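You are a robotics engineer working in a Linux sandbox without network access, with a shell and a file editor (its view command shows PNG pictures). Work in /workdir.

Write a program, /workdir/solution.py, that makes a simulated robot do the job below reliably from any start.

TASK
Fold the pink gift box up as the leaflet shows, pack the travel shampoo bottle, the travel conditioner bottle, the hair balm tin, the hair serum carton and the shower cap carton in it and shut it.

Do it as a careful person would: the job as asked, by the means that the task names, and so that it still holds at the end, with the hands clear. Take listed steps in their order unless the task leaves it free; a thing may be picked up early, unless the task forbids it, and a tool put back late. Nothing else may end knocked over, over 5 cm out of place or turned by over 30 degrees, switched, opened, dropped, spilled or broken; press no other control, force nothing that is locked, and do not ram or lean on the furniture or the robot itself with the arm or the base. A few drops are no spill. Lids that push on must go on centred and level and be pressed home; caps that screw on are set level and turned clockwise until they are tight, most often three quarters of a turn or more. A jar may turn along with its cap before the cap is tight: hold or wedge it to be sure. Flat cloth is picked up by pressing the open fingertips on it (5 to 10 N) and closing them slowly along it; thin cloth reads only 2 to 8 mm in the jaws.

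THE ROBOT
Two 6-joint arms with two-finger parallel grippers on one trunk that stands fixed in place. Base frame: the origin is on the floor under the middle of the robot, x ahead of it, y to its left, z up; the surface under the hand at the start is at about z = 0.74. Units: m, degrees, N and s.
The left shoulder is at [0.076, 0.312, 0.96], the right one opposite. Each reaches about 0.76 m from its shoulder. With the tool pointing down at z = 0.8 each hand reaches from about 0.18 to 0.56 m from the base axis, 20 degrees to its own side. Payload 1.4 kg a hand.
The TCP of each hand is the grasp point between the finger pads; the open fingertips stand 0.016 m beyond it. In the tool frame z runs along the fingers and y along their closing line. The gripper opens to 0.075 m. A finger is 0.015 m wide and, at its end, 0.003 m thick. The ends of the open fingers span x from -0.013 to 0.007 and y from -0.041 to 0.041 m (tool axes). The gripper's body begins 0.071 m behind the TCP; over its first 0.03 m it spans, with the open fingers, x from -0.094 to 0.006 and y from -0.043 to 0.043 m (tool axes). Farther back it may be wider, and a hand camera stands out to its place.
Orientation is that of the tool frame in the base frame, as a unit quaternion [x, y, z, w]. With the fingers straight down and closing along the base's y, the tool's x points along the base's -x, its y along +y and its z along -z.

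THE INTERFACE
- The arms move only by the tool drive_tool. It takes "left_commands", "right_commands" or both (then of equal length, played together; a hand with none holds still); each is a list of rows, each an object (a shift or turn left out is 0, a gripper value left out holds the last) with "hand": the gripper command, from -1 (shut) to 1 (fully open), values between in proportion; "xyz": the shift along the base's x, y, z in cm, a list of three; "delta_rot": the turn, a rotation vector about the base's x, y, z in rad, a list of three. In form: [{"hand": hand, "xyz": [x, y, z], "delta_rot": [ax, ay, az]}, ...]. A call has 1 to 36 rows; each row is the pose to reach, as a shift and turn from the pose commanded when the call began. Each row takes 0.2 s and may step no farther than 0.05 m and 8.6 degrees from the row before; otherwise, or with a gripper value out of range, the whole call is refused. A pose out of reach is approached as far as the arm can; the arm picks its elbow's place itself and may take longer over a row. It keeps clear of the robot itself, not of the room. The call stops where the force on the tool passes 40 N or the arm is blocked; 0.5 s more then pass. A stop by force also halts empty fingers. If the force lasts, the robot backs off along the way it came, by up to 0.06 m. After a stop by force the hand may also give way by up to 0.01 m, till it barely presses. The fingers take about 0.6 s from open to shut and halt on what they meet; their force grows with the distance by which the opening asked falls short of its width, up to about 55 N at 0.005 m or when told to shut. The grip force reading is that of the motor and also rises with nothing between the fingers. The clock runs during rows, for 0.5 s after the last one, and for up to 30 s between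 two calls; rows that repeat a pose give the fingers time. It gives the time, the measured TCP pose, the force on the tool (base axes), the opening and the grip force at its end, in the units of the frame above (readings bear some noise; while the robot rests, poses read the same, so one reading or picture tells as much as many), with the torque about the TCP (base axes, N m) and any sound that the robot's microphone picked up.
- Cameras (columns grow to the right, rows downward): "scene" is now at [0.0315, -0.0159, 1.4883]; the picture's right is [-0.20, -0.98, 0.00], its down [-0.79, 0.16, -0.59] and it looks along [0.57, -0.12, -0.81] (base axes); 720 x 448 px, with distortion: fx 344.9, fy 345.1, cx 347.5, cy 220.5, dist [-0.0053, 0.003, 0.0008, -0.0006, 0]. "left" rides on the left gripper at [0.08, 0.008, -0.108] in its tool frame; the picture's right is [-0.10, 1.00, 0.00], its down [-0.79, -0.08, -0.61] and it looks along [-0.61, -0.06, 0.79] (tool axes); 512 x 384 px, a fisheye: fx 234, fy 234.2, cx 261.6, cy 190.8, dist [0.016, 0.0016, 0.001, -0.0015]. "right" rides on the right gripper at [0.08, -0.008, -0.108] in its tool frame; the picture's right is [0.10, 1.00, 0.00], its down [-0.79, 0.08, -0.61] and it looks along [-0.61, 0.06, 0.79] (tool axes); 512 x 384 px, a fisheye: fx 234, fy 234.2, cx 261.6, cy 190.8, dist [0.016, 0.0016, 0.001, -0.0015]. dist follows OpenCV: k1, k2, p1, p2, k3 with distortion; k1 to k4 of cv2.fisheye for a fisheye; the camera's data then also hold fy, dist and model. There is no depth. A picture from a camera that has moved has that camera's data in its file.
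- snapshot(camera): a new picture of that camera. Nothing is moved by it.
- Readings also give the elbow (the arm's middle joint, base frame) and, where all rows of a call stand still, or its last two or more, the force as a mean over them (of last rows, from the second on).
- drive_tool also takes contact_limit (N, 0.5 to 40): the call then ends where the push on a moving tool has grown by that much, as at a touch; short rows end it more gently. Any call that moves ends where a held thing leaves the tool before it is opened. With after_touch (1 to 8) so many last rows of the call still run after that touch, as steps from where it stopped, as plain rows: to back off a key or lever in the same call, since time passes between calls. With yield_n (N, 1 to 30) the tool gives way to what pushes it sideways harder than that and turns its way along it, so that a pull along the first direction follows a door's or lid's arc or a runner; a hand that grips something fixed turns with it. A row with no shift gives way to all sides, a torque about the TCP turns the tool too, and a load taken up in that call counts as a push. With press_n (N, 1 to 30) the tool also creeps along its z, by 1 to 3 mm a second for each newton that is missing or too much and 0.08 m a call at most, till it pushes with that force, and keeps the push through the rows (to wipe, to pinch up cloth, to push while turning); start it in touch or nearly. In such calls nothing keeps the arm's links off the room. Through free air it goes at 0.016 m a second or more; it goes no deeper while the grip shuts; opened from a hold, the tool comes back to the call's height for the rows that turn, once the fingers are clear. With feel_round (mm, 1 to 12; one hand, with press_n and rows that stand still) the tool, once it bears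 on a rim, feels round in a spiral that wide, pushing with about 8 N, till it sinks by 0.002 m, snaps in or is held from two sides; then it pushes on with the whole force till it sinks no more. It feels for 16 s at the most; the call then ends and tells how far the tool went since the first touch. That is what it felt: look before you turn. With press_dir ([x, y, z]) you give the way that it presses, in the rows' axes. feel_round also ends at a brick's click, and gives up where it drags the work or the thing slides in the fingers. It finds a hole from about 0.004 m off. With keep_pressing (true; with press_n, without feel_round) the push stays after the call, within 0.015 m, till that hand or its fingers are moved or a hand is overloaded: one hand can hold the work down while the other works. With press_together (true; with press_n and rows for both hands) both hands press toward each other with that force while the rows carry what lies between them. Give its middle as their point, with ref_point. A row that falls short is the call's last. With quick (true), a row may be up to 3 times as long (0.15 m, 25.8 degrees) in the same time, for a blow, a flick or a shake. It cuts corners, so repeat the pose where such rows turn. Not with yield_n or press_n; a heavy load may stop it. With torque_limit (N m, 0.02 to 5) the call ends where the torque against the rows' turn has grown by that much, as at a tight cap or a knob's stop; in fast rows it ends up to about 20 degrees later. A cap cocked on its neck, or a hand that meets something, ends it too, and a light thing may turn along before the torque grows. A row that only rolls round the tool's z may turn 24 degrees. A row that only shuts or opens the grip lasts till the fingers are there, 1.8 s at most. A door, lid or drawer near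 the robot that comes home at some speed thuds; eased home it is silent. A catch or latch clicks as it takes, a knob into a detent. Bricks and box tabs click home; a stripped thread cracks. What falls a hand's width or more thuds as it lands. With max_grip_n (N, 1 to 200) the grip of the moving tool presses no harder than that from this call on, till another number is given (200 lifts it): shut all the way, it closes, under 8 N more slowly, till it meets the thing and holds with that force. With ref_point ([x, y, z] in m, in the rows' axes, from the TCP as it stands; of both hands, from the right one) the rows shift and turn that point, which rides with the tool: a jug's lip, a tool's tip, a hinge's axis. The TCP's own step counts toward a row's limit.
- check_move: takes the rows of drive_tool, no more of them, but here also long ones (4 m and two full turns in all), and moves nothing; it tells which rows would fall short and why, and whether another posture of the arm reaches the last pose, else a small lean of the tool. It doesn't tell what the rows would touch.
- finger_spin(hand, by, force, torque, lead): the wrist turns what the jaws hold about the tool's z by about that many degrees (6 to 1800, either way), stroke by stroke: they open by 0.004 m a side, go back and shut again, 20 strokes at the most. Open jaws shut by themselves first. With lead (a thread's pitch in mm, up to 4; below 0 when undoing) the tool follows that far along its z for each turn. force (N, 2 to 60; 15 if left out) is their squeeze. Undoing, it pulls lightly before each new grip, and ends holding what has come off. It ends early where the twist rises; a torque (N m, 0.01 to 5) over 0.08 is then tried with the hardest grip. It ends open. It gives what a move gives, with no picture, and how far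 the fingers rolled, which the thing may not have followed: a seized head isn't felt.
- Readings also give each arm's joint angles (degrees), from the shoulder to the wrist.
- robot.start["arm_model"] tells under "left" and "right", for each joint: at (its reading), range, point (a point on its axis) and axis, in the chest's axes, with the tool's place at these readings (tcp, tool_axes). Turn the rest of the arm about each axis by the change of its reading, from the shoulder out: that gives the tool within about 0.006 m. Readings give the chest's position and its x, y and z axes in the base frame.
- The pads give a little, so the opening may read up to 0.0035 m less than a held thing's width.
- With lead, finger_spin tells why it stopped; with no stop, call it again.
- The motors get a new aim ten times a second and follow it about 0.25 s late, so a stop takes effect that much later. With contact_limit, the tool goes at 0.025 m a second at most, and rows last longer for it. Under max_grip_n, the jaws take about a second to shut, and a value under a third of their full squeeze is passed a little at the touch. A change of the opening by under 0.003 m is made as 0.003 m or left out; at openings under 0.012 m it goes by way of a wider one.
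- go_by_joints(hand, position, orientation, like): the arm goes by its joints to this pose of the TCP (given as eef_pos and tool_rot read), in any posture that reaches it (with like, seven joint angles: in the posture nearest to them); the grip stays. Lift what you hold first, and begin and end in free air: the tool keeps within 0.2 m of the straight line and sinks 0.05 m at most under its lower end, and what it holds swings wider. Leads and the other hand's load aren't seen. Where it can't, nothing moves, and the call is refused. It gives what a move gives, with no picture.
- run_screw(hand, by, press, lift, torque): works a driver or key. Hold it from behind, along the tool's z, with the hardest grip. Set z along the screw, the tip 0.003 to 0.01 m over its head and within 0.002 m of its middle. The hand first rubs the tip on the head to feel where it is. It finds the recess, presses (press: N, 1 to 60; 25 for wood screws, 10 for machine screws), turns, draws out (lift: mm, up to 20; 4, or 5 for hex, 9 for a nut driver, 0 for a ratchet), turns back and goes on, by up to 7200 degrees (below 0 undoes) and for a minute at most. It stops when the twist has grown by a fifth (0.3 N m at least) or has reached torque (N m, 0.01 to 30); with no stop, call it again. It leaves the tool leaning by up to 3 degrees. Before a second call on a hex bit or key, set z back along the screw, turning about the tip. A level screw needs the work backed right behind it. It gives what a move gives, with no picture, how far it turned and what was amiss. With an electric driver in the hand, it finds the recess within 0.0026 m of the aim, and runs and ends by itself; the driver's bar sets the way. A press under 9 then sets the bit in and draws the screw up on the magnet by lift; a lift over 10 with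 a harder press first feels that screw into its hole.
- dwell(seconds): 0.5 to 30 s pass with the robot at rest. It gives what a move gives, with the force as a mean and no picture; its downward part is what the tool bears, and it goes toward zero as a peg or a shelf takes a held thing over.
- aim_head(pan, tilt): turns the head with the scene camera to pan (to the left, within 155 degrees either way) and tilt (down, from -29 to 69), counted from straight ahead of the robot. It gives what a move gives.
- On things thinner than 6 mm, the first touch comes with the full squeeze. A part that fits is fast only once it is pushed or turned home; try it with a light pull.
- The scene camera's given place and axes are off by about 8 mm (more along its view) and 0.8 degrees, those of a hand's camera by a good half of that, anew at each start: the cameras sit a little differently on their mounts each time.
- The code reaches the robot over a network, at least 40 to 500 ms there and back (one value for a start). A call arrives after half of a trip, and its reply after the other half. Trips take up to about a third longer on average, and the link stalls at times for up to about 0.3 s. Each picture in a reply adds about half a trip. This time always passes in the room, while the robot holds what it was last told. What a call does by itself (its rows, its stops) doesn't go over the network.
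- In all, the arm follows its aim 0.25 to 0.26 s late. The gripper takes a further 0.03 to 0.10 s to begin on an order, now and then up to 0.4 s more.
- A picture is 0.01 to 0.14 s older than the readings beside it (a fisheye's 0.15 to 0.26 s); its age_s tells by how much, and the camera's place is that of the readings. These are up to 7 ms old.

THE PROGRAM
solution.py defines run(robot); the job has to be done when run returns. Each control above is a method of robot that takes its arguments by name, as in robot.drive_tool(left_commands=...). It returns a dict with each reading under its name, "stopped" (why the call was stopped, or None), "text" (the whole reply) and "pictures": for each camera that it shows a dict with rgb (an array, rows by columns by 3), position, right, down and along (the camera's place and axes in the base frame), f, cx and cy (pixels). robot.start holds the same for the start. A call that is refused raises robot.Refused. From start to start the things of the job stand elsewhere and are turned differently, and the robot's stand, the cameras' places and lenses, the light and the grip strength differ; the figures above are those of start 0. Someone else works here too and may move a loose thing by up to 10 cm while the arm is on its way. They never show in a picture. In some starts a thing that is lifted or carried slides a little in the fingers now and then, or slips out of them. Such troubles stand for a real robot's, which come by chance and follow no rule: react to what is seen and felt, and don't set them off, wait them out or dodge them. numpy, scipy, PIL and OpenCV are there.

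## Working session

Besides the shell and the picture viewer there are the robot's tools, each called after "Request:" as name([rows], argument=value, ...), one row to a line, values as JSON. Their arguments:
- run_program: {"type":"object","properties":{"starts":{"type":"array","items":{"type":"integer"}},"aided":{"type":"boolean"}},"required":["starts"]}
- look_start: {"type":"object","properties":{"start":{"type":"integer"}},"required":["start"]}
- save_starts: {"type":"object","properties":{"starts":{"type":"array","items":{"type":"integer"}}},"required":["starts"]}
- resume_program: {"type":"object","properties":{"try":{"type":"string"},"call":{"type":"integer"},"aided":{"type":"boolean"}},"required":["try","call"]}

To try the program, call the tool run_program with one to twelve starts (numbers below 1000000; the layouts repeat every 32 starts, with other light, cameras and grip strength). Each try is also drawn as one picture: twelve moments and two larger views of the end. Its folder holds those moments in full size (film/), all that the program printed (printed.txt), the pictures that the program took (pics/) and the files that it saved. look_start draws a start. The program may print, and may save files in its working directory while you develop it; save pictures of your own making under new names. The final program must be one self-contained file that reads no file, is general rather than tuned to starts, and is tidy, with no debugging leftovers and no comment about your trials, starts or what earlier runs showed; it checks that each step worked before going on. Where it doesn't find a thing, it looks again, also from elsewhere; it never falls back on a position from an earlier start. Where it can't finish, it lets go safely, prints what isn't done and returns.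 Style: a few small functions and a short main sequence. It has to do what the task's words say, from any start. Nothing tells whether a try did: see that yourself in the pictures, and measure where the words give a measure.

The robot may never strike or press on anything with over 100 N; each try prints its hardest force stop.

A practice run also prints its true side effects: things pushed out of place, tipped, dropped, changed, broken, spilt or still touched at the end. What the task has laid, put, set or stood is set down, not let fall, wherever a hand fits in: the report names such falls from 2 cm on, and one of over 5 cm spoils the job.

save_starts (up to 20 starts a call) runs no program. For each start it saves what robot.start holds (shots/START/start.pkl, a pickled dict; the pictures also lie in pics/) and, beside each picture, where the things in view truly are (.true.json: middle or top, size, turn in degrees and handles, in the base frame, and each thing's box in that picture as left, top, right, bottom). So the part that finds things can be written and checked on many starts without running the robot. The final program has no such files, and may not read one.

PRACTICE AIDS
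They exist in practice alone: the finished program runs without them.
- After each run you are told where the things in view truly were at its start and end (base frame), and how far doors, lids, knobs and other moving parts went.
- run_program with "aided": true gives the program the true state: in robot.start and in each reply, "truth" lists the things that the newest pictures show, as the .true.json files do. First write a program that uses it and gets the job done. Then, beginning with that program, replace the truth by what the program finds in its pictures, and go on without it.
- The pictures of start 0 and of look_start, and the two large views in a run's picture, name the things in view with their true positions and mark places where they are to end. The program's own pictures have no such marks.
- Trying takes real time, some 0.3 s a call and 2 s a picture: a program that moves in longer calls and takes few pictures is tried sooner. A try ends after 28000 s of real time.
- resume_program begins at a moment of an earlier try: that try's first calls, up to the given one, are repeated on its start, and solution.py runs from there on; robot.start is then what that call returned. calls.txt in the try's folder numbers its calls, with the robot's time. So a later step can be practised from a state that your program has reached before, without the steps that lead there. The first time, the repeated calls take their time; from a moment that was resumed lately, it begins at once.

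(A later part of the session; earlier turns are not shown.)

```bash
cd /workdir && cat src/d_items.py src/f_main.py tmp/lib.py
```

```text
# ---------------------------------------------------------------- handling the items (left hand)

GRASP_HIGH, CARRY_HIGH, ITEM_GRIP = .009, .078, 25
FLAT_PLACE = V(.393, -.115, -4)                 # where both hands reach all round the blank


def corners_of(name, pose):
    item = ITEMS[name]
    return V(*centred(item.length, item.width)) @ Rz(pose[2])[:2, :2].T + pose[:2]


def in_the_way(name, pose):
    return any(x < .63 and y < .13 for x, y in corners_of(name, pose))


def distance(pose):
    return norm(pose[:2] - foot(1)[:2])


def look_for(rig, names):
    """Where these items lie: from the scene camera, and failing that from the hand's."""
    rig.park('left')
    found = find_items(rig.view())
    for x, y in ((.35, .28), (.5, .25), (.5, .05), (.33, .05)):
        if any(name not in found for name in names):
            tip = V(x, y, .17)
            rig.travel('left', tip, rig.leaning('left', tip, down(heading(foot(1) - tip))), hold=1)
            found = {**find_items(rig.view('left')), **found}
    return found


def free_spot(rig, name, margins=((.035, .05), (.02, .035))):
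    """A clear place on the table for an item, out of the box's way and in easy reach."""
    rig.park('left')
    view, item, places = rig.view(), ITEMS[name], grid((.15, .65), (.05, .55), .004)
    table = cv2.medianBlur(np.uint8(view.from_above(view.kind['table'], places, TABLE + .01) > .5), 3)
    x, y = places[..., 0], places[..., 1]
    for margin in margins:
        clear = cv2.erode(table, np.ones(np.int32((V(item.length, item.width) + margin) / .004)), borderValue=0)
        good = (clear > 0) & (x > .27) & (x < .52) & (y > .14 + item.width / 2) & (y < .38)
        if good.any():
            return V(*places[good][(y + x / 2)[good].argmin()], 0)
    raise Stuck(f'no room to lay the {name} aside')


def grasp_axes(rig, name, pose):
    """Tool axes that take an item across its width, or None if it lies too far off."""
    tip, home = V(*pose[:2], TABLE + GRASP_HIGH), heading(foot(1)[:2] - pose[:2])
    along = home + (0 if ITEMS[name].colour == 'white' else wrap(pose[2] - home, 180))
    for lean, azimuth in itertools.product((0, 8, 16), (along, along - np.sign(along - home) * 180)):
        R = Rz(azimuth) @ down(0, lean)
        if all(rig.arms['left'].reaches(tip + up * Z, R) for up in (0, CARRY_HIGH)):
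            return R
    return None


def look_closer(rig, name, pose, axes):
    """Hover over an item and see where it lies now; None if it is gone."""
    rig.travel('left', V(*pose[:2], CARRY_HIGH), axes, hold=1, clear=CARRY_HIGH)
    return find_items(rig.view('left'), pose[:2], .14).get(name)


def pull_in(rig, name, pose):
    """Slide an item that lies out of reach nearer, with the shut fingertips on its top."""
    goal = free_spot(rig, name)[:2]
    way = (goal - pose[:2]) / norm(goal - pose[:2])
    stops = [pose[:2] + way * d for d in np.arange(0, norm(goal - pose[:2]), .01)]
    goal = next((stop for stop in stops if distance(stop) < .46 and norm(stop - pose[:2]) > .04), goal)

    def on(spot, high, force=NONE):
        axes = rig.leaning('left', V(*spot, .06), down(heading(foot(1)[:2] - spot) - 85))
        return at(V(*spot, high), axes, 0, force)

    pose = look_closer(rig, name, pose, on(pose[:2], 0).axes)
    if pose is not None:
        rig.move(WORLD, left=[on(pose[:2], .05), on(pose[:2], .03), on(pose[:2], .02, -4 * Z)], step=.015)
        rig.move(WORLD, step=.02, left=[on(spot, .02, (*2 * way, -4)) for spot in np.linspace(pose[:2], goal, 4)])
        here = rig.pose('left', WORLD)[0][:2]
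        rig.move(WORLD, left=[on(here, .02, -2 * Z), on(here, .03), on(here, CARRY_HIGH)], step=.02)


def holds(rig, name):
    return -.006 < rig.opening('left') - ITEMS[name].width < .004


def pick(rig, name, pose, floor=0):
    """Take an item and lift it. Gives how far the tool leans toward its camera, or None without the item."""
    for _ in range(3):
        axes = grasp_axes(rig, name, pose)
        if axes is None:
            return pull_in(rig, name, pose)
        last, pose = pose, look_closer(rig, name, pose, axes)
        if pose is None:
            return None
        if norm(pose[:2] - last[:2]) < .025:
            break
    axes = grasp_axes(rig, name, pose) if grasp_axes(rig, name, pose) is not None else axes
    grip = min(ITEMS[name].width + .028, OPEN)
    rig.move(WORLD, left=[at(V(*pose[:2], high), axes, grip) for high in (.05, .03, floor + GRASP_HIGH)], step=.02)
    rig.set_grip('left', 0, ITEM_GRIP)
    if holds(rig, name) and rig.move(WORLD, left=[at(V(*pose[:2], CARRY_HIGH))], step=.025, max_grip_n=ITEM_GRIP):
        if holds(rig, name):
            return np.degrees(np.arcsin(axes[2, 0])) * -1
    let_go(rig, name)
    return None


def let_go(rig, name, margin=.02):
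    rig.set_grip('left', max(ITEMS[name].width, rig.opening('left')) + margin, 200)
    here = rig.pose('left', WORLD)[0]
    rig.move(WORLD, left=[at(V(*here[:2], max(here[2], CARRY_HIGH)))], step=.025)


def put(rig, name, frame, lean, floor=0, margin=.02):
    """Set the held item down along the frame's x, at its origin. False if it was lost on the way."""
    axes = down(180, -lean)
    for high, step in ((CARRY_HIGH, .035), (floor + GRASP_HIGH, .015)):
        carried = rig.move(frame, left=[at(high * Z, axes)], step=step, max_grip_n=ITEM_GRIP) and holds(rig, name)
        if not carried:
            break
    let_go(rig, name, margin)
    return carried


def make_room(rig):
    """Lay aside the items that lie where the box will be folded."""
    for _ in range(16):
        found = look_for(rig, ITEMS)
        names = [name for name in found if in_the_way(name, found[name])]
        if not names:
            return
        name = min(names, key=lambda name: distance(found[name]))
        spot = free_spot(rig, name)
        lean = pick(rig, name, found[name])
        if lean is not None:
            put(rig, name, spot, lean)
    raise Stuck('the items could not be laid aside')


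def slide_blank(rig):
    """Slide the blank, under the right hand's open fingertips, to where it is folded."""
    spot, axes = V(0, -.06, 2 * HALF), down(180, -8)
    for _ in range(5):
        survey(rig)
        start, change = rig.box, FLAT_PLACE - rig.box
        if norm(change[:2]) < .009 and abs(change[2]) < 2.5:
            return
        origin, Q = placed(start)
        rig.travel('right', origin + Q @ spot + (.012 - TABLE) * Z, Q @ axes, clear=.07)
        rig.move(right=[at(spot, force=-3 * Z), at(force=-9 * Z)], step=.006)
        frames = [placed(start + t * change) for t in np.linspace(0, 1, 6)]
        tips = [origin + Q @ spot - TABLE * Z for origin, Q in frames]
        pull = 3.6 * (tips[-1] - tips[0]) / (norm(tips[-1] - tips[0]) + .005) - 9 * Z
        rig.move(WORLD, step=.015, swing=4, hold=1, right=[
            at(tip, Q @ axes, None, pull, .1 * np.tanh(change[2] / 4) * Z) for tip, (_, Q) in zip(tips, frames)])
        here = rig.pose('right', WORLD)[0]
        rig.move(WORLD, right=[at(here, force=-4 * Z), at(here + .01 * Z), at(here + .06 * Z)], step=.02)
    raise Stuck('the flat box could not be slid into place')


# ---------------------------------------------------------------- the job

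def get_ready(rig):
    rig.call('aim_head', pan=0, tilt=58)
    survey(rig)
    for hand in SIDE:
        calibrate(rig, hand, round_about, (.002, .4))


def lay_out(rig):
    slide_blank(rig)
    for hand in SIDE:
        calibrate(rig, hand, as_at_work, (.0008, .25))


STEPS = [('finding the box', get_ready), ('making room', make_room), ('laying the box out', lay_out)]


def run(robot):
    rig = Rig(robot)
    for i, (_, step) in enumerate(STEPS):
        try:
            step(rig)
        except Stuck as trouble:
            print(f'Stopped: {trouble}. Not done:', ', '.join(name for name, _ in STEPS[i:]))
            break
import sys,time,json,pickle,glob,os; sys.path.insert(0,'/workdir')
exec(''.join(open(f).read() for f in sorted(glob.glob('/workdir/src/[a-f]_*.py'))))
from PIL import Image
np.set_printoptions(precision=1,suppress=True,linewidth=200)
def shot(s):
    d=pickle.load(open(f'shots/{s}/start.pkl','rb')); T={}
    for c in ['scene','right','left']:
        for t in json.load(open(f'shots/{s}/pics/000_{c}.true.json'))['things']: T[t['name']]=t
    return d,T
def kinds(v):
    im=np.zeros((*v.light.shape,3),np.uint8)
    for k,c in (('thing',(120,120,120)),('table',(150,130,60)),('white',(255,255,255)),('pink',(255,130,170)),('purple',(130,0,200)),('blue',(0,80,255)),('green',(0,200,0)),('orange',(255,120,0))): im[v.kind[k]]=c
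    return im
def crop(v,shape,size=240,im=None,pad=8,dots=True,label=''):
    f,u,o,e=outline(v,shape); c=(u.min(0)+u.max(0))/2; r=np.ptp(u,axis=0).max()/2+pad; k=size/2/r
    A=V((k,0,size/2-k*c[0]),(0,k,size/2-k*c[1])); out=cv2.warpAffine(v.lens['rgb'] if im is None else im,A,(size,size),flags=cv2.INTER_CUBIC if im is None else cv2.INTER_NEAREST)
    if dots:
        for p in (u[e]-c)*k+size/2: cv2.circle(out,tuple(int(x) for x in p),1,(0,255,255),-1)
    if label: cv2.putText(out,label,(3,12),0,.4,(255,255,0))
    return out
def tile(ims,n):
    ims=ims+[ims[0]*0]*(-len(ims)%n); Image.fromarray(np.vstack([np.hstack(ims[i:i+n]) for i in range(0,len(ims),n)])).save('tmp/a.png')
def item_shape(item, pose, floor=TABLE):
    return [(rim([(x, y, .01) for x, y in corners], .004) @ Rz(pose[2]).T + V(*pose[:2], floor), .01 * Z) for corners in [item.body]]
```

```bash
cd /workdir && cat body_exp.py; cat mk show dry
```

```text
V=lambda *a:np.array(a,float)
sind=lambda a:np.sin(np.radians(a)); cosd=lambda a:np.cos(np.radians(a))
X=.0915; L=.0495; E=X+L; A=2*X+L
OTHER={'left':'right','right':'left'}
def pad(s,lean,x,y,z,f=0,fz=0,press=0,g=.075,k=0,m=0):
    "outer pad (m above its tip) at |x|,y,z; f push inward, fz lift; press = inner tip's push down"
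    R=T(90,s*lean); ax=R[:,1]*np.sign(R[0,1]*s); F=V(-s*f,f*k,fz); N=V(0,0,-press); r=ax*g/2-R[:,2]*m
    return W(V(s*x,y,z)-r,R,g,F+N,np.cross(r,F)+np.cross(-ax*g/2,N))
GRIP={1:(-.055,90,-15),-1:(-.06,270,-20)}
def grip(s,F=(0,0,0),up=0,g=0,pitch=0):
    "jaws on a side wall near its back end"
    y,az,ly=GRIP[s]; Q=Rx(pitch); c=V(0,-.0866,0); return W(c+Q@(V(s*X,y,.004+up)-c),Q@T(az,0,ly),g,F)
def take(b,s):
    b.touch=('LS','RS','LB','RB','base')
    b.move(right=[grip(s,up=.07,g=.045),grip(s,up=.008,g=.045),grip(s,up=.002,g=.045),grip(s,(0,0,-3),g=.045),grip(s,(0,0,-3)),W(F=(0,0,-3)),W(F=(0,0,-3)),grip(s,(0,0,-18))],step=.03); b.state('taken'); b.touch=()
def leave(b,s): b.move(right=[grip(s),grip(s,g=.04),W(),grip(s,up=.075,g=.04)]); b.state('left')
def lost(b,h,tol=.025): return type(b.robot).__name__!='Mock' and np.linalg.norm(b.world(h)[0]-b.aim[h][0])>tol
def raise_side(b,h,s,y,k,held,m,over=149):
    o=OTHER[h]; P=lambda lean,x,z,*a,**kw:pad(s,lean,x,y,z,*a,k=k,**kw)
    edge=lambda t,lean,f,press=0,g=.075:P(lean,X+L*cosd(t),L*sind(t)-.001-.003*(t>40),f,0,press,m=m,g=g)
    b.move(**{o:[held(8)],h:[edge(25,-3,8,2),edge(38,-12,9,3)]},turn=4); b.state('tilt'); more=0
    for t,lean,f in((52,-12,8.5),(66,-8,8),(80,-3,7),(95,0,6)):
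        b.move(**{o:[held(f+more)],h:[edge(t,lean,f+more,g=.075-(t-52)/1800)]},step=.008)
        lag=s*(b.pose(h)[0]-b.B.T@(b.aim[h][0]-b.o))[0]*(type(b.robot).__name__!='Mock'); b.state(f'edge {t} f{f+more:.1f}'); more=np.clip(more+120*lag,-2,4)
    if lost(b,h,.03): raise RuntimeError('slipped')
    def on(t,f): return P(0,X+r*cosd(t)+.0014*sind(t),.0014+r*sind(t)-.0014*cosd(t),f*sind(t),f*cosd(t),g=.05)
    def where():
        p,R=b.pose(h); p=p+R[:,1]*np.sign(R[0,1]*s)*b.r[h+'_opening']/2; d=V(s*p[0]-X,p[2]-.0014)
        return np.degrees(np.arctan2(d[1],d[0])),np.linalg.norm(d)
    f=6+more; a,q=where(); r=np.clip(q-.004,.024,.035)
    for t in(110,128,over,over,over):
        b.move(**{o:[held(f*sind(t))],h:[on(t,f)]},step=.008,hold=8*(t==over)); a,q=where(); b.state(f'over {t} f{f:.1f} at {a:.0f} r{q*1000:.0f}')
        f=np.clip(f+1.7*(t<over)+(.09 if t<over else .3)*(t-a),3,14)
    b.move(**{o:[held(2),held(0)],h:[on(130,.5*f),on(110,.2*f),on(90,0),P(0,X+.018,.04,g=.05),P(0,X+.018,.075,g=.05)]},step=.015); b.state('free')
    b.fold['RS' if s<0 else 'LS']=85
def far(b,top=45,push=8,y=-.05,yh=.05):
    hold=V(-.125,yh,.003); k=(yh-y)/.266
    P=lambda x,z,*a,lean=5,g=.06,m=0:pad(1,lean,x,y,z,*a,k=k,g=g,m=m)
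    held=lambda f:W(hold,F=(f/2,-f*k/2,-23))
    arc=lambda t,up:P(A*cosd(t)-X,A*sind(t),push*cosd(t)+sind(t),cosd(t)-push*sind(t)+up,lean=5-t/2.7)
    b.move(left=[W(hold+[0,0,.04],T(90,0,5),0),W(hold+[0,0,.008]),W(),W(hold,F=(0,0,-4)),held(0)],right=[P(E+.008,.04),P(E+.008,.008),P(E+.008,.003),P(E+.008,0,0,-3)],step=.03); b.state('down')
    for i in range(4):
        b.move(left=[held(0),held(push)],right=[P(E,0,3,-3),P(E,0,push,-3)],step=.006)
        b.move(left=[held(push*.7)],right=[arc(t,2.5) for t in np.linspace(0,top,7)[1:]],hold=5); b.state('up')
        if not lost(b,'right'):
            b.move(left=[held(push)],right=[arc(t,0) for t in np.linspace(top,12,5)[1:]]); b.state('back')
            if not lost(b,'right'): break
        p=b.pose('right')[0]
        b.move(left=[held(0)],right=[P(p[0]+.06,p[2]+.02,lean=-5),P(E+.015,.06),P(E+.012,.008),P(E+.01,.003),P(E+.008,0,0,-3)]); b.state('again')
    b.move(left=[held(0)],right=[P(A*cosd(12)-X,A*sind(12),lean=2),P(E+.012,.045,lean=4,g=.075),P(E+.012,.02,lean=7,g=.075),P(E+.01,.006,lean=7,g=.075)],step=.015); b.state('under')
    b.move(left=[held(0),held(7)],right=[P(E-.002,.008,3,lean=7,g=.075),P(E-.002,.008,7,lean=7,g=.075)],step=.006); b.state('push')
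    raise_side(b,'right',1,y,k,held,.015)
    b.move(left=[W(hold),W(hold+[0,0,.03])],step=.008); b.state('released')
def near(b,y=.04,k=-.3):
    held=lambda f:grip(1,(-f/2,-f*k/2,-20)); P=lambda *a:pad(-1,2,a[0],y,*a[1:],k=k)
    take(b,1); b.move(left=[P(E+.01,.035),P(E+.01,.02),P(E+.01,.01),P(E+.01,.003),P(E+.01,0,0,-3)],step=.03); b.state('down')
    b.move(right=[held(0),held(8)],left=[P(E-.002,.001,3,-2),P(E-.002,.001,8,-2)],step=.006); b.state('push')
    raise_side(b,'left',-1,y,k,held,.013)
def earpt(s,e,t,R,f=0,gap=0,up=0,r=.04,z=.024):
    d=V(-s*sind(t),e*cosd(t),0); n=V(s*cosd(t),e*sind(t),0)
    C=np.array([(x,y*w,-h) for h,w,xs in((0,.003,(.006,-.006)),(.02,.0066,(.006,-.0236))) for x in xs for y in(1,-1)])@R.T
    c=C[np.argsort(C@n)[:3]].mean(0)
    return W(V(s*(X+.002),e*.0833,z+up)+d*(r-c@d)+n*(.0014+gap-(C@n).min()),R,0,-n*f)
def ear(b,h,s,e,R,over=152):
    P=lambda t,*a,**k:earpt(s,e,t,R,*a,**k); name=('R' if s<0 else 'L')+('F' if e>0 else 'B'); b.touch=(name,)
    b.move(**{h:[P(0,gap=.02,up=.05),P(0,gap=.02)]})
    f=lambda t:.8+t/120
    b.move(**{h:[P(t,f(t)) for t in(0,25,50,75,100,120,135)]},step=.02); b.state('ear 135'); more=0
    for i in range(3):
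        b.move(**{h:[P(over,f(over)+more)]},hold=6); n=V(s*cosd(over),e*sind(over),0)
        lag=(b.pose(h)[0]-P(over)['p'])@n; b.state(f'lag {lag*1000:.0f}'); more=np.clip(more+120*lag,-1.5,3)
    b.move(**{h:[P(135,1),P(115),P(95),P(75),P(70,gap=.005,up=.05)]},step=.02); b.fold[name]=90; b.touch=(); b.state('ear free')
def front_ears(b):
    b.move(left=[W(V(-.06,.14,.09),T(90)),W(V(-.02,.14,.09),T(225,-27,22))])
    ear(b,'left',1,1,T(225,-27,22)); leave(b,1); b.move(right=[W(V(0,-.07,.1),T(180,0,-20))]); take(b,-1)
    ear(b,'left',-1,1,T(235,8,18))
def chain(tf,tt,r):
    "point on the inner wall's outer face, and the way into that face"
    u=lambda t:V(0,cosd(t),sind(t)); n=u(tf+tt+90)
    return V(0,.0867,.0014)+.049*u(tf)+.0068*u(tf+tt/2)+r*u(tf+tt)-.0014*n,n
def lead(p,lean,g,F,m=0):
    R=T(180,0,lean); ax=R[:,1]*np.sign(R[1,1]); r=-ax*(g/2+(.003+.19*m if m else 0))-R[:,2]*m
    return W(p-r,R,g,F,np.cross(r,F))
def front(b,m=.017):
    b.touch=('FW','WT','IW')
    b.move(right=[grip(-1),grip(-1,pitch=7,up=.003)],left=[W(V(0,.15,.09),T(180,0,22)),W(V(0,.21,.06)),W(V(0,.21,.012))],step=.025); b.state('pitched')
    edge=lambda tf,tt,F:lead(chain(tf,tt,.0465)[0],22,0,V(0,*F),m)
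    b.move(left=[edge(13,4,(-2,0)),edge(13,4,(-3,0))],step=.008); b.state('push')
    b.move(left=[edge(13,6,(-3,1))],right=[grip(-1),grip(-1,(0,2,-18))]); b.state('level')
    b.move(left=[edge(30,20,(-3,1)),edge(50,30,(-3,0))],step=.012); b.state('edge')
    b.move(left=[lead(chain(70,36,.03)[0],22,0,V(0,-3,-1))],step=.01); b.state('70')
def front2(b):
    for tf,tt,r,lean,g,F in((88,45,.03,22,.04,(-2.5,-3)),(90,72,.03,22,.06,(-1.5,-5.5)),(90,100,.032,22,.06,(-1,-6)),(90,130,.035,18,.044,(-1,-7)),(90,150,.037,8,.034,(-2,-8)),(90,155,.04,0,.028,(-3,-8))):
        b.move(left=[lead(chain(tf,tt,r)[0],lean,g,V(0,*F))],step=.01); b.state(f'{tf} {tt}')
    b.move(left=[W(V(0,.0833,.016),g=0,F=(0,-3,0))],hold=3); b.state('shut')
    p=V(0,.0833,.02); b.move(left=[W(p),W(p,g=.03),W(),W(p+[0,0,.05])]); b.state('open')
    p=V(0,.081,.052); b.move(left=[W(p+[0,0,.02],T(120,0,-2),0),W(p+[0,0,.006]),W(p,F=(0,0,-3))],step=.02); b.state('on')
    b.move(left=[W(p,F=(0,0,-16))]); b.state('pressed')
    b.move(left=[W(p),W(p+[0,0,.04],T(180),.04)]); b.state('off')
    leave(b,-1); b.touch=(); b.fold.update(FW=90,WT=90,IW=90)
def handle(F=(0,0,0),up=0,g=0,pitch=0):
    "left jaws on the front wall"
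    Q=Rx(-pitch); c=V(0,.0881,0); return W(c+Q@(V(-.035,.0833,.02+up)-c),Q@T(180,-12),g,F)
def take_front(b):
    b.touch=('FW','WT','IW','LF','RF')
    b.move(left=[handle(up=.06,g=.04),handle(g=.04),handle(),W(),W(),handle((0,0,-12))],step=.03); b.state('front held'); b.touch=('RF',)
def back_ears(b):
    ear(b,'right',-1,-1,T(125,5,0)); b.move(right=[W(V(0,-.12,.1),T(110,5,-14))]); ear(b,'right',1,-1,T(110,5,-14))
def lidpt(tb,tl,r):
    u=lambda t:V(0,-cosd(t),sind(t)); n=u(tb+tl+90)
    return V(0,-.0866,.0014)+.049*u(tb)+r*u(tb+tl)-.0014*n,n,u(tb+tl)
def shove(tb,tl,lean,f=0,along=0,m=0,r=.167,gap=0,x=-.02):
    "closed fingers behind the lid"
    p,n,u=lidpt(tb,tl,r); R=T(180,-110*max(p[2]-.03,0),lean); ax=R[:,1]*np.sign(R[1,1]); F=n*f-u*along; d=ax*(.003+.22*m)-R[:,2]*m
    return W(p+[x,0,0]-n*gap-d,R,0,F,np.cross(d,F))
def raise_lid(b,m=.035):
    b.touch=('FL','LID','BW','RF')
    b.move(left=[handle(),handle(pitch=12,up=.002)],right=[W(V(0,-.2,.12),T(180,0,-30)),W(V(-.02,-.36,.1),T(180,0,-35)),W(V(-.02,-.36,.012))]); b.state('pitched')
    edge=lambda tb,tl,*a:shove(tb,tl,-35,*a,m=m,r=.2024)
    b.move(right=[edge(7,4,0,1.5),edge(7,4,0,2.5)],step=.012); b.state('push')
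    b.move(left=[handle(),handle((0,-1,-12))],right=[edge(7,4,.5,2.5)]); b.state('level')
    b.move(right=[edge(25,15,.7,2),edge(42,28,.8,1.5)],step=.025); b.state('edge')
    b.move(right=[shove(55,40,-30,1,.5),shove(64,48,-25,1)],step=.025,hold=5); b.state('face'); b.snap('scene')
    b.move(right=[shove(60,35,-25,1,r=.1),shove(70,25,-20,1,r=.05),shove(80,15,-15,2,r=.01),shove(92,10,-12,5,r=-.01)],step=.025,hold=15); b.state('over'); b.snap('scene')
    b.move(right=[shove(80,15,-20,r=.01),shove(55,20,-40,r=.03,gap=.01),shove(45,20,-40,r=.05,gap=.03),shove(45,20,-40,r=.22,gap=.03)]); b.state('upright'); b.touch=(); b.fold.update(BW=50,LID=22)
def carry(b,x,y,yaw):
    b.touch=tuple(PANELS); b.move(left=[handle(),handle(up=.004)]); b.o=V(x,y,TABLE); b.B=Rz(yaw)
    b.move(left=[handle(up=.004),handle(),handle((0,0,-12))],step=.025,turn=5); b.state('carried'); b.touch=('RF',)
def wingpt(s,t,g,along=.124,r=.033,bend=0,tb=45,tl=17):
    p,n,u=lidpt(tb,tl,along); d=V(s*cosd(t),0,0)+n*sind(t)
    return W(p+n*.0014+V(s*.0873,0,0)+d*r,T(180+t if s>0 else -t,0,tb+tl-90),g,M=np.cross(d,n*cosd(t)-V(s*sind(t),0,0))*bend)
def wing(b,s,over=126):
    P=lambda *a,**k:wingpt(s,*a,**k); name='LW' if s>0 else 'RW'; b.fold.update(BW=45,LID=17); b.touch=('RF',name)
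    b.move(right=[P(0,.075,.2),P(0,.075,tb=42,tl=15)]); b.state('wing')
    b.move(right=[P(0,0),W(),W()]); b.state('pinched')
    b.move(right=[P(t,0,bend=.06+t/700) for t in np.linspace(0,over,7)[1:]],hold=3); b.snap('scene'); b.state('rolled')
    b.move(right=[P(over-30,0,bend=.1),P(.6*over-8,0),P(.6*over-8,.04),W(),P(.6*over-8,.04,.22)]); b.state('free'); b.fold[name]=.6*over-8; b.touch=('RF',)
def flappt(tb,tl,tf,g,r=.029,F=(0,0,0),bend=0):
    p,n,u=lidpt(tb,tl,.1629); t=tb+tl+tf
    return W(p+n*.0014+V(0,-cosd(t),sind(t))*r,T(180,0,t-90),g,F,M=(-bend,0,0))
def tab(at,inward,az,t,lean=None,g=0,f=0,press=0,bend=0,r=.029,up=0):
    "outer fingertip on the outer face of a tab of the flat lid that is bent by t"
    inward=V(*inward); z=V(0,0,1); axis=np.cross(z,inward); lean=t-90 if lean is None else lean; n=inward*sind(t)+z*cosd(t)
    c=V(*at,.0014+up)+r*(z*sind(t)-inward*cosd(t))-.0014*n; d=(inward*cosd(lean)-z*sind(lean))*max(g,.0028)/2; F=n*f-z*press
    return W(c+d,Rv(axis*lean)@T(az),g,F,axis*bend+np.cross(-d,F))
def crush(b,P,name,k=0,hold=8):
    b.move(right=[P(t,press=5,bend=.25) for t in(115,128,140)],step=.02); b.state('leant')
    b.move(right=[P(142,48,.008,6+k,3),P(146,40,.016,8+k,4-k),P(155,28,.024,9+k,5-k),P(168,12,.026,10+k,6-k),P(178,0,.026,12,12)],step=.01,turn=5,hold=hold); b.state('flat')
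    b.move(right=[P(160,10,.03,5,2),P(135,10,.04,3),P(110,5,.04,1),P(95,0,.04),P(90,0,.04,up=.06)],step=.012); b.state('free'); b.fold[name]=100; b.touch=('RF',)
def flap(b,x=-.035,over=127):
    b.touch=('RF','FL','LID'); Q=lambda *a,**k:(lambda w:{**w,'p':w['p']+[x,0,0]})(flappt(*a,**k))
    b.move(right=[Q(39,13,0,.075,.08),Q(39,13,0,.075)]); b.move(right=[Q(39,13,0,0),W(),W()]); b.state('pinched'); b.fold.update(BW=0,LID=0,FL=115)
    b.move(right=[Q(30,8,30,0,bend=.1),Q(18,3,65,0,bend=.15),Q(6,0,100,0,bend=.2)],step=.025); b.state('laid')
    P=lambda *a,**k:tab((x,-.2985),(0,1,0),180,*a,**k)
    b.move(right=[P(t,press=5,bend=.25) for t in(115,over)],step=.02,hold=2); b.state('leant')
    b.move(right=[P(100,press=3,bend=.1),P(84,press=1),{**P(78,-4),'g':.04},W(),{**P(78,-4,up=.06),'g':.04}]); b.state('free'); b.fold.update(BW=0,LID=4,FL=68); b.touch=('RF',)
def crease_wing(b,s):
    P=lambda *a,**k:tab((s*.0873,-.22),(-s,0,0),270,*a,**k); name='LW' if s>0 else 'RW'; b.touch=('RF','LID',name); b.fold.update(BW=0,LID=0)
    o=lambda up:{**P(72,-8+s*3,up=up),'g':.05}
    b.move(right=[o(.07),o(.002)],step=.03); b.move(right=[P(76,-8+s*3,up=.002),W(),W(),P(90,press=4,bend=.1)]); b.state('pinched')
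    crush(b,P,name)
def straddle(tb,tl,lean,g,F=(0,0),m=.022,x=.06,gap=0):
    "rear fingertip on the lid's outer face, or its pad under the lid's end; front finger over the flap"
    c,n,u=lidpt(tb,tl,.1643); R=T(180,-110*max(c[2]-.03,0)-8*(tb+tl>100),lean); ax=R[:,1]*np.sign(R[1,1]); F=V(0,*F)
    tip=c-u*m if tb+tl>90+lean else c+R[:,2]*m
    return W(tip+[x,0,0]+ax*g/2-n*gap,R,g,F,np.cross(-ax*g/2,F))
def shut(b):
    b.touch=('FL','LID','BW','RF'); S=straddle; w=S(8,4,-42,.075)
    b.move(left=[handle(),handle(pitch=8,up=.002)],right=[{**w,'p':w['p']+d} for d in([0,-.045,.08],[0,-.045,0],[0,-.02,-.005])]); b.state('pitched')
    b.move(right=[S(8,4,-42,.075,(1,0))],step=.012); b.state('push')
    b.move(left=[handle(),handle((0,-1,-12))],right=[S(8,4,-42,.075,(1.5,.5))]); b.state('level')
    b.move(right=[S(30,10,-42,.075,(1.5,.5)),S(55,16,-45,.075,(1.2,.3)),S(72,20,-52,.075,(1,0)),S(84,20,-55,.075,(1.2,0))],step=.025); b.state('edge')
    b.move(right=[S(84,20,-55,g,(1.2,0)) for g in(.065,.055,.045,.036)]+[S(87,21,-30,.036,(1,-3.5))],step=.015); b.state('face')
    b.move(left=[handle(),handle(g=.03),W(),handle(up=.045,g=.03),W(V(-.04,.17,.13),T(180,-15,15),.075)]); b.state('left off')
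    b.move(right=[S(90,32,-24,.036,(.7,-2.5)),S(90,45,-22,.04,(.5,-2)),S(90,58,-25,.04,(0,-2)),S(90,68,-52,.03,(0,-1.5),.03)],step=.012); b.state('low'); b.snap('scene'); b.boxframe(); b.touch=('FL','LID','BW')
def vee(tl,tf,f=0,press=0,up=0,b=.026,a=.05,x=-.05,wide=0,lx=-20):
    "upper fingertip on the lid, lower one on the flap"
    c,n,u=lidpt(90,tl,.1629); t=90+tl+tf; m=V(0,sind(t),cosd(t)); hi=c-a*u
    lo=c+n*.0014+b*V(0,-cosd(t),sind(t))-.0014*m; d=lo-hi; g=np.linalg.norm(d); d/=g; g+=wide
    return W(hi+d*g/2+[x,0,up],T(180,0,np.degrees(np.arctan2(-d[2],d[1])))@Ry(lx),g,m*f-V(0,0,press),np.cross(d*g/2,m*f+V(0,0,press)))
def backstop(f=0,gap=0,up=0,x=-.05): return W(V(x,-.0915-gap,.036+up),T(180,0,-22),0,(0,f,0))
def tuck(b):
    b.fold.update(BW=90,LID=68)
    b.move(left=[vee(68,65,up=.04),vee(68,65,up=.008),vee(70,66,1,1)],step=.02); b.state('vee',SIDE)
    p=b.pose('right')[0]
    b.move(right=[W(p+[0,-.02,.025]),backstop(gap=.03,up=.07),backstop(gap=.015),backstop(1)],step=.03); b.state('backstop',SIDE); b.snap('scene')
def tuck2(b):
    more=0; off=lambda h:(b.pose(h)[0]-b.B.T@(b.aim[h][0]-b.o))[1]
    for tl,tf,f in((71,80,2),(72,95,3.3),(73,106,4.2),(74,106,4.2),(77,106,4.2),(80,104,4)):
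        w=vee(tl,tf,f+more,2*(tf>90)); b.move(left=[w],right=[backstop(-w['F'][1])],step=.008); b.state(f'{tl} {tf} f{f+more:.1f}',SIDE)
        if type(b.robot).__name__!='Mock': more-=120*(off('right')-off('left')-.006)
    b.snap('scene'); b.snap('left')
    b.move(left=[vee(80,98,2,3),vee(80,94,0,3,b=.02,wide=.008)],right=[backstop(2),backstop(1)],step=.008); b.state('released',SIDE)
    hi=lambda tl,f,lean:(lambda R:W(lidpt(90,tl,.1129)[0]+R[:,1]*np.sign(R[1,1])*.03+[-.05,0,0],R,.06,(0,0,-f),(.03*f,0,0)))(T(180,-13,lean))
    b.move(left=[hi(81,4,-8),hi(85,6,-10),hi(90,8,-10)],step=.008); b.state('down',SIDE)
    b.move(left=[hi(90,15,-10)],right=[backstop(3)],hold=10); b.state('pressed',SIDE); b.snap('scene')
    b.move(left=[hi(90,0,-10),hi(80,0,-10),hi(68,0,-10)],right=[backstop(0),backstop(gap=.02)],step=.008,hold=10); b.state('off',SIDE); b.snap('scene'); b.snap('left')
def run(robot):
    b=Bot(robot,CAL[0]); tuck2(b); log(b.angles())
#!/usr/bin/env python3
"""./mk [run call]: build solution.py (with the Bot's state at that call of that run)"""
import sys,pickle,glob,py_compile
st=None
if len(sys.argv)>2:
    run=glob.glob('runs/'+sys.argv[1]+'*')[0]; t=float(open(run+'/calls.txt').read().split('\n')[int(sys.argv[2])-1].split()[1]); S=[]
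    with open(run+'/state.pkl','rb') as f:
        try:
            while 1: S.append(pickle.load(f))
        except EOFError: pass
    k=[x for x in S if x[0]<=t+.06][-1]; st=k[1]; print('state at',k[0],'for',t)
src=''.join(open(f+'.py').read() for f in('kin','boxm','caldata','mot','body'))+f'STATE={st!r}\n'+'''_run=run
def run(robot):
    try: _run(robot)
    except Exception as e:
        import traceback; print(repr(e),[f.lineno for f in traceback.extract_tb(e.__traceback__)])
'''
open('solution.py','w').write(src); py_compile.compile('solution.py',doraise=True)
#!/usr/bin/env python3
import sys,re,argparse
from sheet import *
p=argparse.ArgumentParser(); p.add_argument('-r'); p.add_argument('-c'); p.add_argument('-w',type=int,default=480); p.add_argument('-n',type=int,default=4); p.add_argument('-p',default=''); p.add_argument('-q',action='store_true'); p.add_argument('-s',default=':'); p.add_argument('-x')
a=p.parse_args(); run='runs/'+a.r if a.r else last()
if not a.q:
    t=open(run+'/log.txt').read()
    if a.x=='l': t=re.sub(r'l\[.*?o[\d.]+ ','',t)
    if a.x=='r': t=re.sub(r'r\[.*?o[\d.]+ ','',t)
    print(re.sub(r' +',' ',t))
import os; os.path.exists("tmp/a.png") and os.remove("tmp/a.png")
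f=eval(f'pics(run,a.p)[{a.s}]')
if f: sheet(f,cols=a.n,w=a.w,rot=True,crop=eval(a.c) if a.c else None); print(len(f),'pics')
#!/usr/bin/env python3
from drymod import *
m=Mock(*map(float,sys.argv[1:4])); runpy.run_path('solution.py')['run'](m); print('time %.0f'%m.t,'calls',m.n)
```

```bash
cd /workdir && cat mot.py drymod.py
```

```text
import pickle,re
TIP=np.array([0,0,0.016]); STIFF=np.array([80,80,80,10,10,10.]); TABLE=0.74
LOG=open('log.txt','w')
def log(*a): print(*a,file=LOG,flush=True)
np.set_printoptions(precision=4,suppress=True,linewidth=200)
SHORT={'right side':'RS','left side':'LS','right front ear':'RF','left front ear':'LF','right back ear':'RB','left back ear':'LB','front wall':'FW','wall top':'WT','inner wall':'IW','back wall':'BW','lid':'LID','right lid wing':'RW','left lid wing':'LW','lid flap':'FL'}
def T(az,lx=0,ly=0):
    "camera side toward az; top leaning toward +x by lx, +y by ly"
    return Rx(-ly)@Ry(lx)@tool([0,0,-1],[np.cos(np.radians(az)),np.sin(np.radians(az)),0])
def ang(A,B): return np.degrees(Rot.from_matrix(A@B.T).magnitude())
def W(p=None,R=None,g=None,F=(0,0,0),M=(0,0,0)): return dict(p=p,R=R,g=g,F=F,M=M)
class Bot:
    def __init__(s,robot,cal):
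        s.th={h:np.array(cal[h]) for h in SIDE}; s.robot=robot; s.r=robot.start; s.T={}; s.note(s.r); s.aim={}; s.cmd={}
        s.o=np.zeros(3); s.B=np.eye(3); s.fold={}; s.last={}; s.moved=SIDE; s.touch=()
        for h in SIDE: s.sync(h)
        if STATE and type(robot).__name__!='Mock': s.__dict__.update(pickle.loads(STATE))
    def keep(s):
        if type(s.robot).__name__!='Mock':
            with open('state.pkl','ab') as f: pickle.dump((s.r['time'],pickle.dumps({k:getattr(s,k) for k in('aim','cmd','o','B','fold','last')})),f)
    def sync(s,h):
        s.aim[h]=(*s.world(h),np.zeros(6)); s.cmd[h]=s.read(h)
    def note(s,r):
        s.r={**s.r,**r}
        for l in r.get('text','').split('\n'):
            if re.search('sound|heard|click|microph|thud',l): log('SOUND',l)
        for t in r.get('truth',[]): s.T[t['name'].replace('pink gift box','box').replace('box ','')]=t
        return r
    def read(s,h): return np.array(s.r[h+'_eef_pos']),Rot.from_quat(s.r[h+'_tool_rot']).as_matrix()
    def world(s,h):
        p,R=true_pose(h,ik(h,*s.read(h)),s.th[h]); return p+R@TIP,R
    def pose(s,h):
        p,R=s.world(h); return s.B.T@(p-s.o),s.B.T@R
    def nom(s,h,p,R,w=np.zeros(6)):
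        q=nominal_q(h,np.asarray(p)-R@TIP,R,s.th[h])
        if q is not None and w.any(): q=q+np.degrees(jac(h,q).T@w/STIFF)
        if q is None or np.any(q<LIM[:,0]) or np.any(q>LIM[:,1]): raise ValueError(f'out of reach {h} {p} {q}')
        return fk(h,q)
    def angles(s):
        cur={t['name'].replace('pink gift box','box').replace('box ',''):t for t in s.r.get('truth',[])}
        return {v:cur[k]['now'] for k,v in SHORT.items() if k in cur}
    def state(s,tag='',hands=None):
        hands=hands or s.moved
        b=s.T['box']
        log(tag,'|',np.round((np.array(b['centre'])-s.o)@s.B*1000).astype(int),b['yaw'],b['tilt'] or '',' '.join(f"{k}{v:.0f}" for k,v in s.angles().items() if abs(v-s.last.get(k,0))>1.9 and not s.last.update({k:v})),'|',' '.join(f"{h[0]}{np.round(s.B.T@(s.world(h)[0]-s.aim[h][0])*1000).astype(int)} a{ang(s.world(h)[1],s.aim[h][1]):.0f} F{np.round(-s.B.T@s.r[h+'_contact_force']).astype(int)} o{s.r[h+'_opening']*1000:.0f}" for h in hands))
    def jump(s,h,p,R):
        p=s.o+s.B@p; R=s.B@R; n=s.nom(h,p,R); s.note(s.robot.go_by_joints(hand=h,position=list(n[0]),orientation=list(Rot.from_matrix(n[1]).as_quat()))); s.aim[h]=(p,R,np.zeros(6)); s.cmd[h]=n; s.keep()
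    def snap(s,c): return s.note(s.robot.snapshot(camera=c))['pictures'][c]
    def rows(s,ends,step,turn):
        "commanded poses from the present aims to ends"
        k=1
        for h,e in ends.items():
            a=s.aim[h]; n0,n1=s.nom(h,*a),s.nom(h,*e)
            k=max(k,np.linalg.norm(e[0]-a[0])/step,np.linalg.norm(n1[0]-n0[0])/min(.044,2*step),ang(e[1],a[1])/turn,ang(n0[1],n1[1])/8)
        mix=lambda a,e,t:(a[0]+(e[0]-a[0])*t,Rot.from_rotvec(Rot.from_matrix(e[1]@a[1].T).as_rotvec()*t).as_matrix()@a[1],a[2]+(e[2]-a[2])*t)
        for k in range(int(np.ceil(k-1e-6)),60):
            mid={h:[mix(s.aim[h],e,t) for t in np.arange(k+1)/k] for h,e in ends.items()}; new={h:[s.nom(h,*a) for a in mid[h]] for h in ends}
            if all(np.linalg.norm(u[0]-v[0])<.046 and ang(u[1],v[1])<8.2 for h in new for u,v in zip(new[h],new[h][1:])): return [{h:(new[h][i],mid[h][i]) for h in ends} for i in range(1,k+1)]
        raise ValueError('jump in path')
    def move(s,step=0.04,turn=8,hold=0,opts={},**paths):
        s.moved=list(paths); legs=[]; last=dict(s.aim)
        for i in range(max(len(v) for v in paths.values())):
            ws={h:v[min(i,len(v)-1)] for h,v in paths.items()}
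            for h,w in ws.items(): last[h]=(last[h][0] if w['p'] is None else s.o+s.B@w['p'],last[h][1] if w['R'] is None else s.B@w['R'],np.r_[s.B@w['F'],s.B@w['M']])
            legs.append(({h:last[h] for h in paths},{h:w['g'] for h,w in ws.items()}))
        for _ in range(4):
            rows=[]
            for i,(ends,g) in enumerate(legs): rows+=[(r,g,i) for r in s.rows(ends,step,turn)]; s.aim.update(ends)
            at=s.play(rows+rows[-1:]*hold,opts)
            if at is None: s.keep(); return True
            for h in SIDE: s.sync(h)
            log('STOP',s.r['stopped'][:70])
            if 'left the tool' not in s.r['stopped']: break
            legs=[({**last,**ends},g) for ends,g in legs[at:]]
        s.keep(); return False
    def play(s,rows,opts):
        for a in range(0,len(rows),36):
            args={}
            for h in rows[0][0]:
                p0,R0=s.cmd[h]; args[h+'_commands']=[]
                for r,g,i in rows[a:a+36]:
                    n=r[h][0]; row={'xyz':list(100*(n[0]-p0)),'delta_rot':list(Rot.from_matrix(n[1]@R0.T).as_rotvec())}
                    if g.get(h) is not None: row['hand']=float(np.clip(g[h]/0.0375-1,-1,1))
                    if type(s.robot).__name__=='Mock': s.robot.check(s,h,*r[h][1][:2],g.get(h))
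                    args[h+'_commands'].append(row)
                s.cmd[h]=n
            s.note(s.robot.drive_tool(**args,**opts))
            if 'short' in s.r['text']: raise ValueError([l for l in s.r['text'].split('\n') if 'short' in l])
            if s.r['stopped']:
                m=re.search(r'row (\d+)',s.r['stopped']); return rows[min(a+int(m[1])-1 if m else a+35,len(rows)-1)][2]
    def boxframe(s):
        if type(s.robot).__name__=='Mock' and s.o.any(): return
        b=s.T['box']; s.B=Rz(b['yaw']-180); s.o=np.array([*b['centre'][:2],TABLE])
V=lambda *a:np.array(a,float)
#!/usr/bin/env python3
"""kinematic dry run of solution.py: ./dry x y yaw(mine)"""
import sys,os,numpy as np,runpy,traceback
from kin import *
exec(open('/workdir/boxm.py').read())
import cv2
from scipy.spatial import cKDTree
def fill(P,d=.004):
    P=np.array(P); g=np.stack(np.meshgrid(*[np.linspace(P[:,i].min(),P[:,i].max(),int(np.ptp(P[:,i])/d)+2) for i in(0,1)]),-1).reshape(-1,2)
    g=g[[cv2.pointPolygonTest(np.float32(P*1000),tuple(map(float,p*1000)),True)>-.5 for p in g]]; return np.c_[g,np.zeros(len(g))]
FILL={n:fill(v[3]) for n,v in PANELS.items()}; _tree={}
def boxtree(fold):
    key=tuple(sorted(fold.items()))
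    if key not in _tree:
        F=frames(fold); _tree[key]=(cKDTree(np.concatenate([FILL[n]@F[n][0].T+F[n][1] for n in F])),np.concatenate([[n]*len(FILL[n]) for n in F]))
    return _tree[key]
def handpts(g):
    P=[];N=[]
    for s in(1,-1):
        for h in np.arange(.016,.086,.005):
            for x in(-.0063-.867*h,-.003-.43*h,.006): P+=[(x,s*g/2,h),(x,s*(g/2+np.interp(h,[0,.02,.04,.07],[.003,.0066,.0137,.025])),h)]; N+=['blade']*2
    for x in np.linspace(-.094,.006,11):
        for y in np.linspace(-.055,.055,11): P.append((x,y,.087)); N.append('body')
    for x in(.06,.08,.1):
        for y in(-.02,0,.02): P.append((x,y,.11+(x-.06)*.4)); N.append('cam')
    P=np.array(P); P[:,2]=.016-P[:,2]; return P,np.array(N)
def boxgap(p,R,g,fold):
    "p = fingertip in box frame"
    P,N=handpts(g); P=p+(P-[0,0,.016])@R.T; t,M=boxtree(fold); d,j=t.query(P); out=[]
    for k in('blade','body','cam'):
        m=N==k; i=d[m].argmin(); out.append(min((d[m][i],k+'/'+M[j[m][i]]),(P[m,2].min(),k+'/table')))
    return out
def shape(h,p,R,g):
    q=ik(h,p,R); p,R,(sh,el,w,p6)=fk(h,q,True); t=lambda x,y,hh:p+R@[x,y,.016-hh]
    caps=[(sh,el,.045,'upper'),(el,w,.062,'fore'),(w,p6,.068,'wrist'),(p6,t(-.044,0,.125),.035,'motor'),
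      (t(-.075,-.035,.1),t(-.075,.035,.1),.02,'body'),(t(-.014,-.035,.1),t(-.014,.035,.1),.02,'body'),(t(-.044,-.035,.1),t(-.044,.035,.1),.02,'body'),(t(-.02,0,.14),t(.08,0,.13),.012,'stalk'),(t(.08,0,.124),t(.09,0,.135),.022,'cam')]
    for s in(1,-1): caps+=[(t(0,s*(g/2+.003),.003),t(-.006,s*(g/2+.01),.08),.006,'finger'),(t(0,s*(g/2+.003),.003),t(-.075,s*(g/2+.01),.08),.006,'finger')]
    P=np.concatenate([np.linspace(a,b,9) for a,b,r,n in caps]); return P,np.repeat([c[2] for c in caps],9),np.repeat([c[3] for c in caps],9),q
class Mock:
    class Refused(Exception): pass
    def __init__(s,x,y,yaw):
        s.p={'left':np.array([.244,.48,1.]),'right':np.array([.3,-.3,1.])}; s.R={h:tool([0,0,-1],[-1,0,0]) for h in SIDE}; s.g={h:.075 for h in SIDE}; s.t=0; s.n=0; s.hits={}; s.gg=dict(s.g)
        s.box=dict(name='pink gift box',centre=[x,y,.741],yaw=yaw+180,tilt=0); s.start=s.rd()
    def rd(s):
        r=dict(time=s.t,stopped=None,text='',truth=[s.box],pictures={c:None for c in('left','right','scene')})
        for h in SIDE: r.update({h+'_eef_pos':s.p[h].copy(),h+'_tool_rot':Rot.from_matrix(s.R[h]).as_quat(),h+'_opening':s.g[h],h+'_contact_force':[0,0,0.],h+'_torque':[0,0,0.],h+'_grasp_force':0})
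        return r
    def gap(s):
        a,b=[shape(h,s.p[h],s.R[h],s.g[h]) for h in SIDE]; D=np.linalg.norm(a[0][:,None]-b[0],axis=2)-a[1][:,None]-b[1]; i,j=np.unravel_index(D.argmin(),D.shape)
        plat=min(np.min((np.hypot(np.maximum(k[0][:,0]-.19,0),np.maximum(k[0][:,2]-.89,0))-np.where(k[2]=='wrist',.04,k[1]))[27:]) for k in(a,b))
        return D.min(),a[2][i]+'/'+b[2][j],min(np.min(np.minimum(k[3]-LIM[:,0],LIM[:,1]-k[3])) for k in(a,b)),plat
    def check(s,b,h,p,R,g):
        if g is not None: s.gg[h]=g
        for (d,n),lim in zip(boxgap(b.B.T@(p-b.o),b.B.T@R,s.gg[h],b.fold),(.004,.015,.02)):
            if d<lim and n.split('/')[1] not in b.touch and not(s.gg[h]<.006 and d>.0004 and n[:5]=='blade' and n[6:] in('LS','RS','FW','IW','WT')): s.hits[h[0]+' '+n]=min(s.hits.get(h[0]+' '+n,9),round(d*1000))
    def report(s,G,what):
        if s.hits: print(s.n+1,'line',[f.lineno for f in traceback.extract_stack() if f.filename=='solution.py'][2:-1],s.hits); s.hits={}
        s.n+=1; g=min(G); m=min(x[2] for x in G); pl=min(x[3] for x in G)
        if g[0]<.027 or m<6 or pl<.01: print(s.n,what,'line',[f.lineno for f in traceback.extract_stack() if f.filename=='solution.py'][2:-1],f'gap {g[0]*1000:.0f} {g[1]} joint {m:.0f} platform {pl*1000:.0f}')
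    def drive_tool(s,**k):
        p0,R0=dict(s.p),dict(s.R); G=[]; hs=[h for h in SIDE if h+'_commands' in k]
        for i in range(len(k[hs[0]+'_commands'])):
            for h in hs:
                r=k[h+'_commands'][i]; s.p[h]=p0[h]+np.array(r['xyz'])/100; s.R[h]=Rot.from_rotvec(r['delta_rot']).as_matrix()@R0[h]
                if 'hand' in r: s.g[h]=(r['hand']+1)*.0375
            G.append(s.gap()); s.t+=.2
        s.t+=.6; s.report(G,'drive'); return s.rd()
    def go_by_joints(s,hand,position,orientation,**k):
        s.p[hand]=np.array(position); s.R[hand]=Rot.from_quat(orientation).as_matrix(); s.t+=2; s.report([s.gap()],'jump'); return s.rd()
    def snapshot(s,camera): return s.rd()
    def aim_head(s,**k): return s.rd()
    def dwell(s,seconds): return s.rd()
if __name__=='__main__':
    m=Mock(*map(float,sys.argv[1:4])); runpy.run_path('solution.py')['run'](m); print('time',m.t,'calls',m.n)
```

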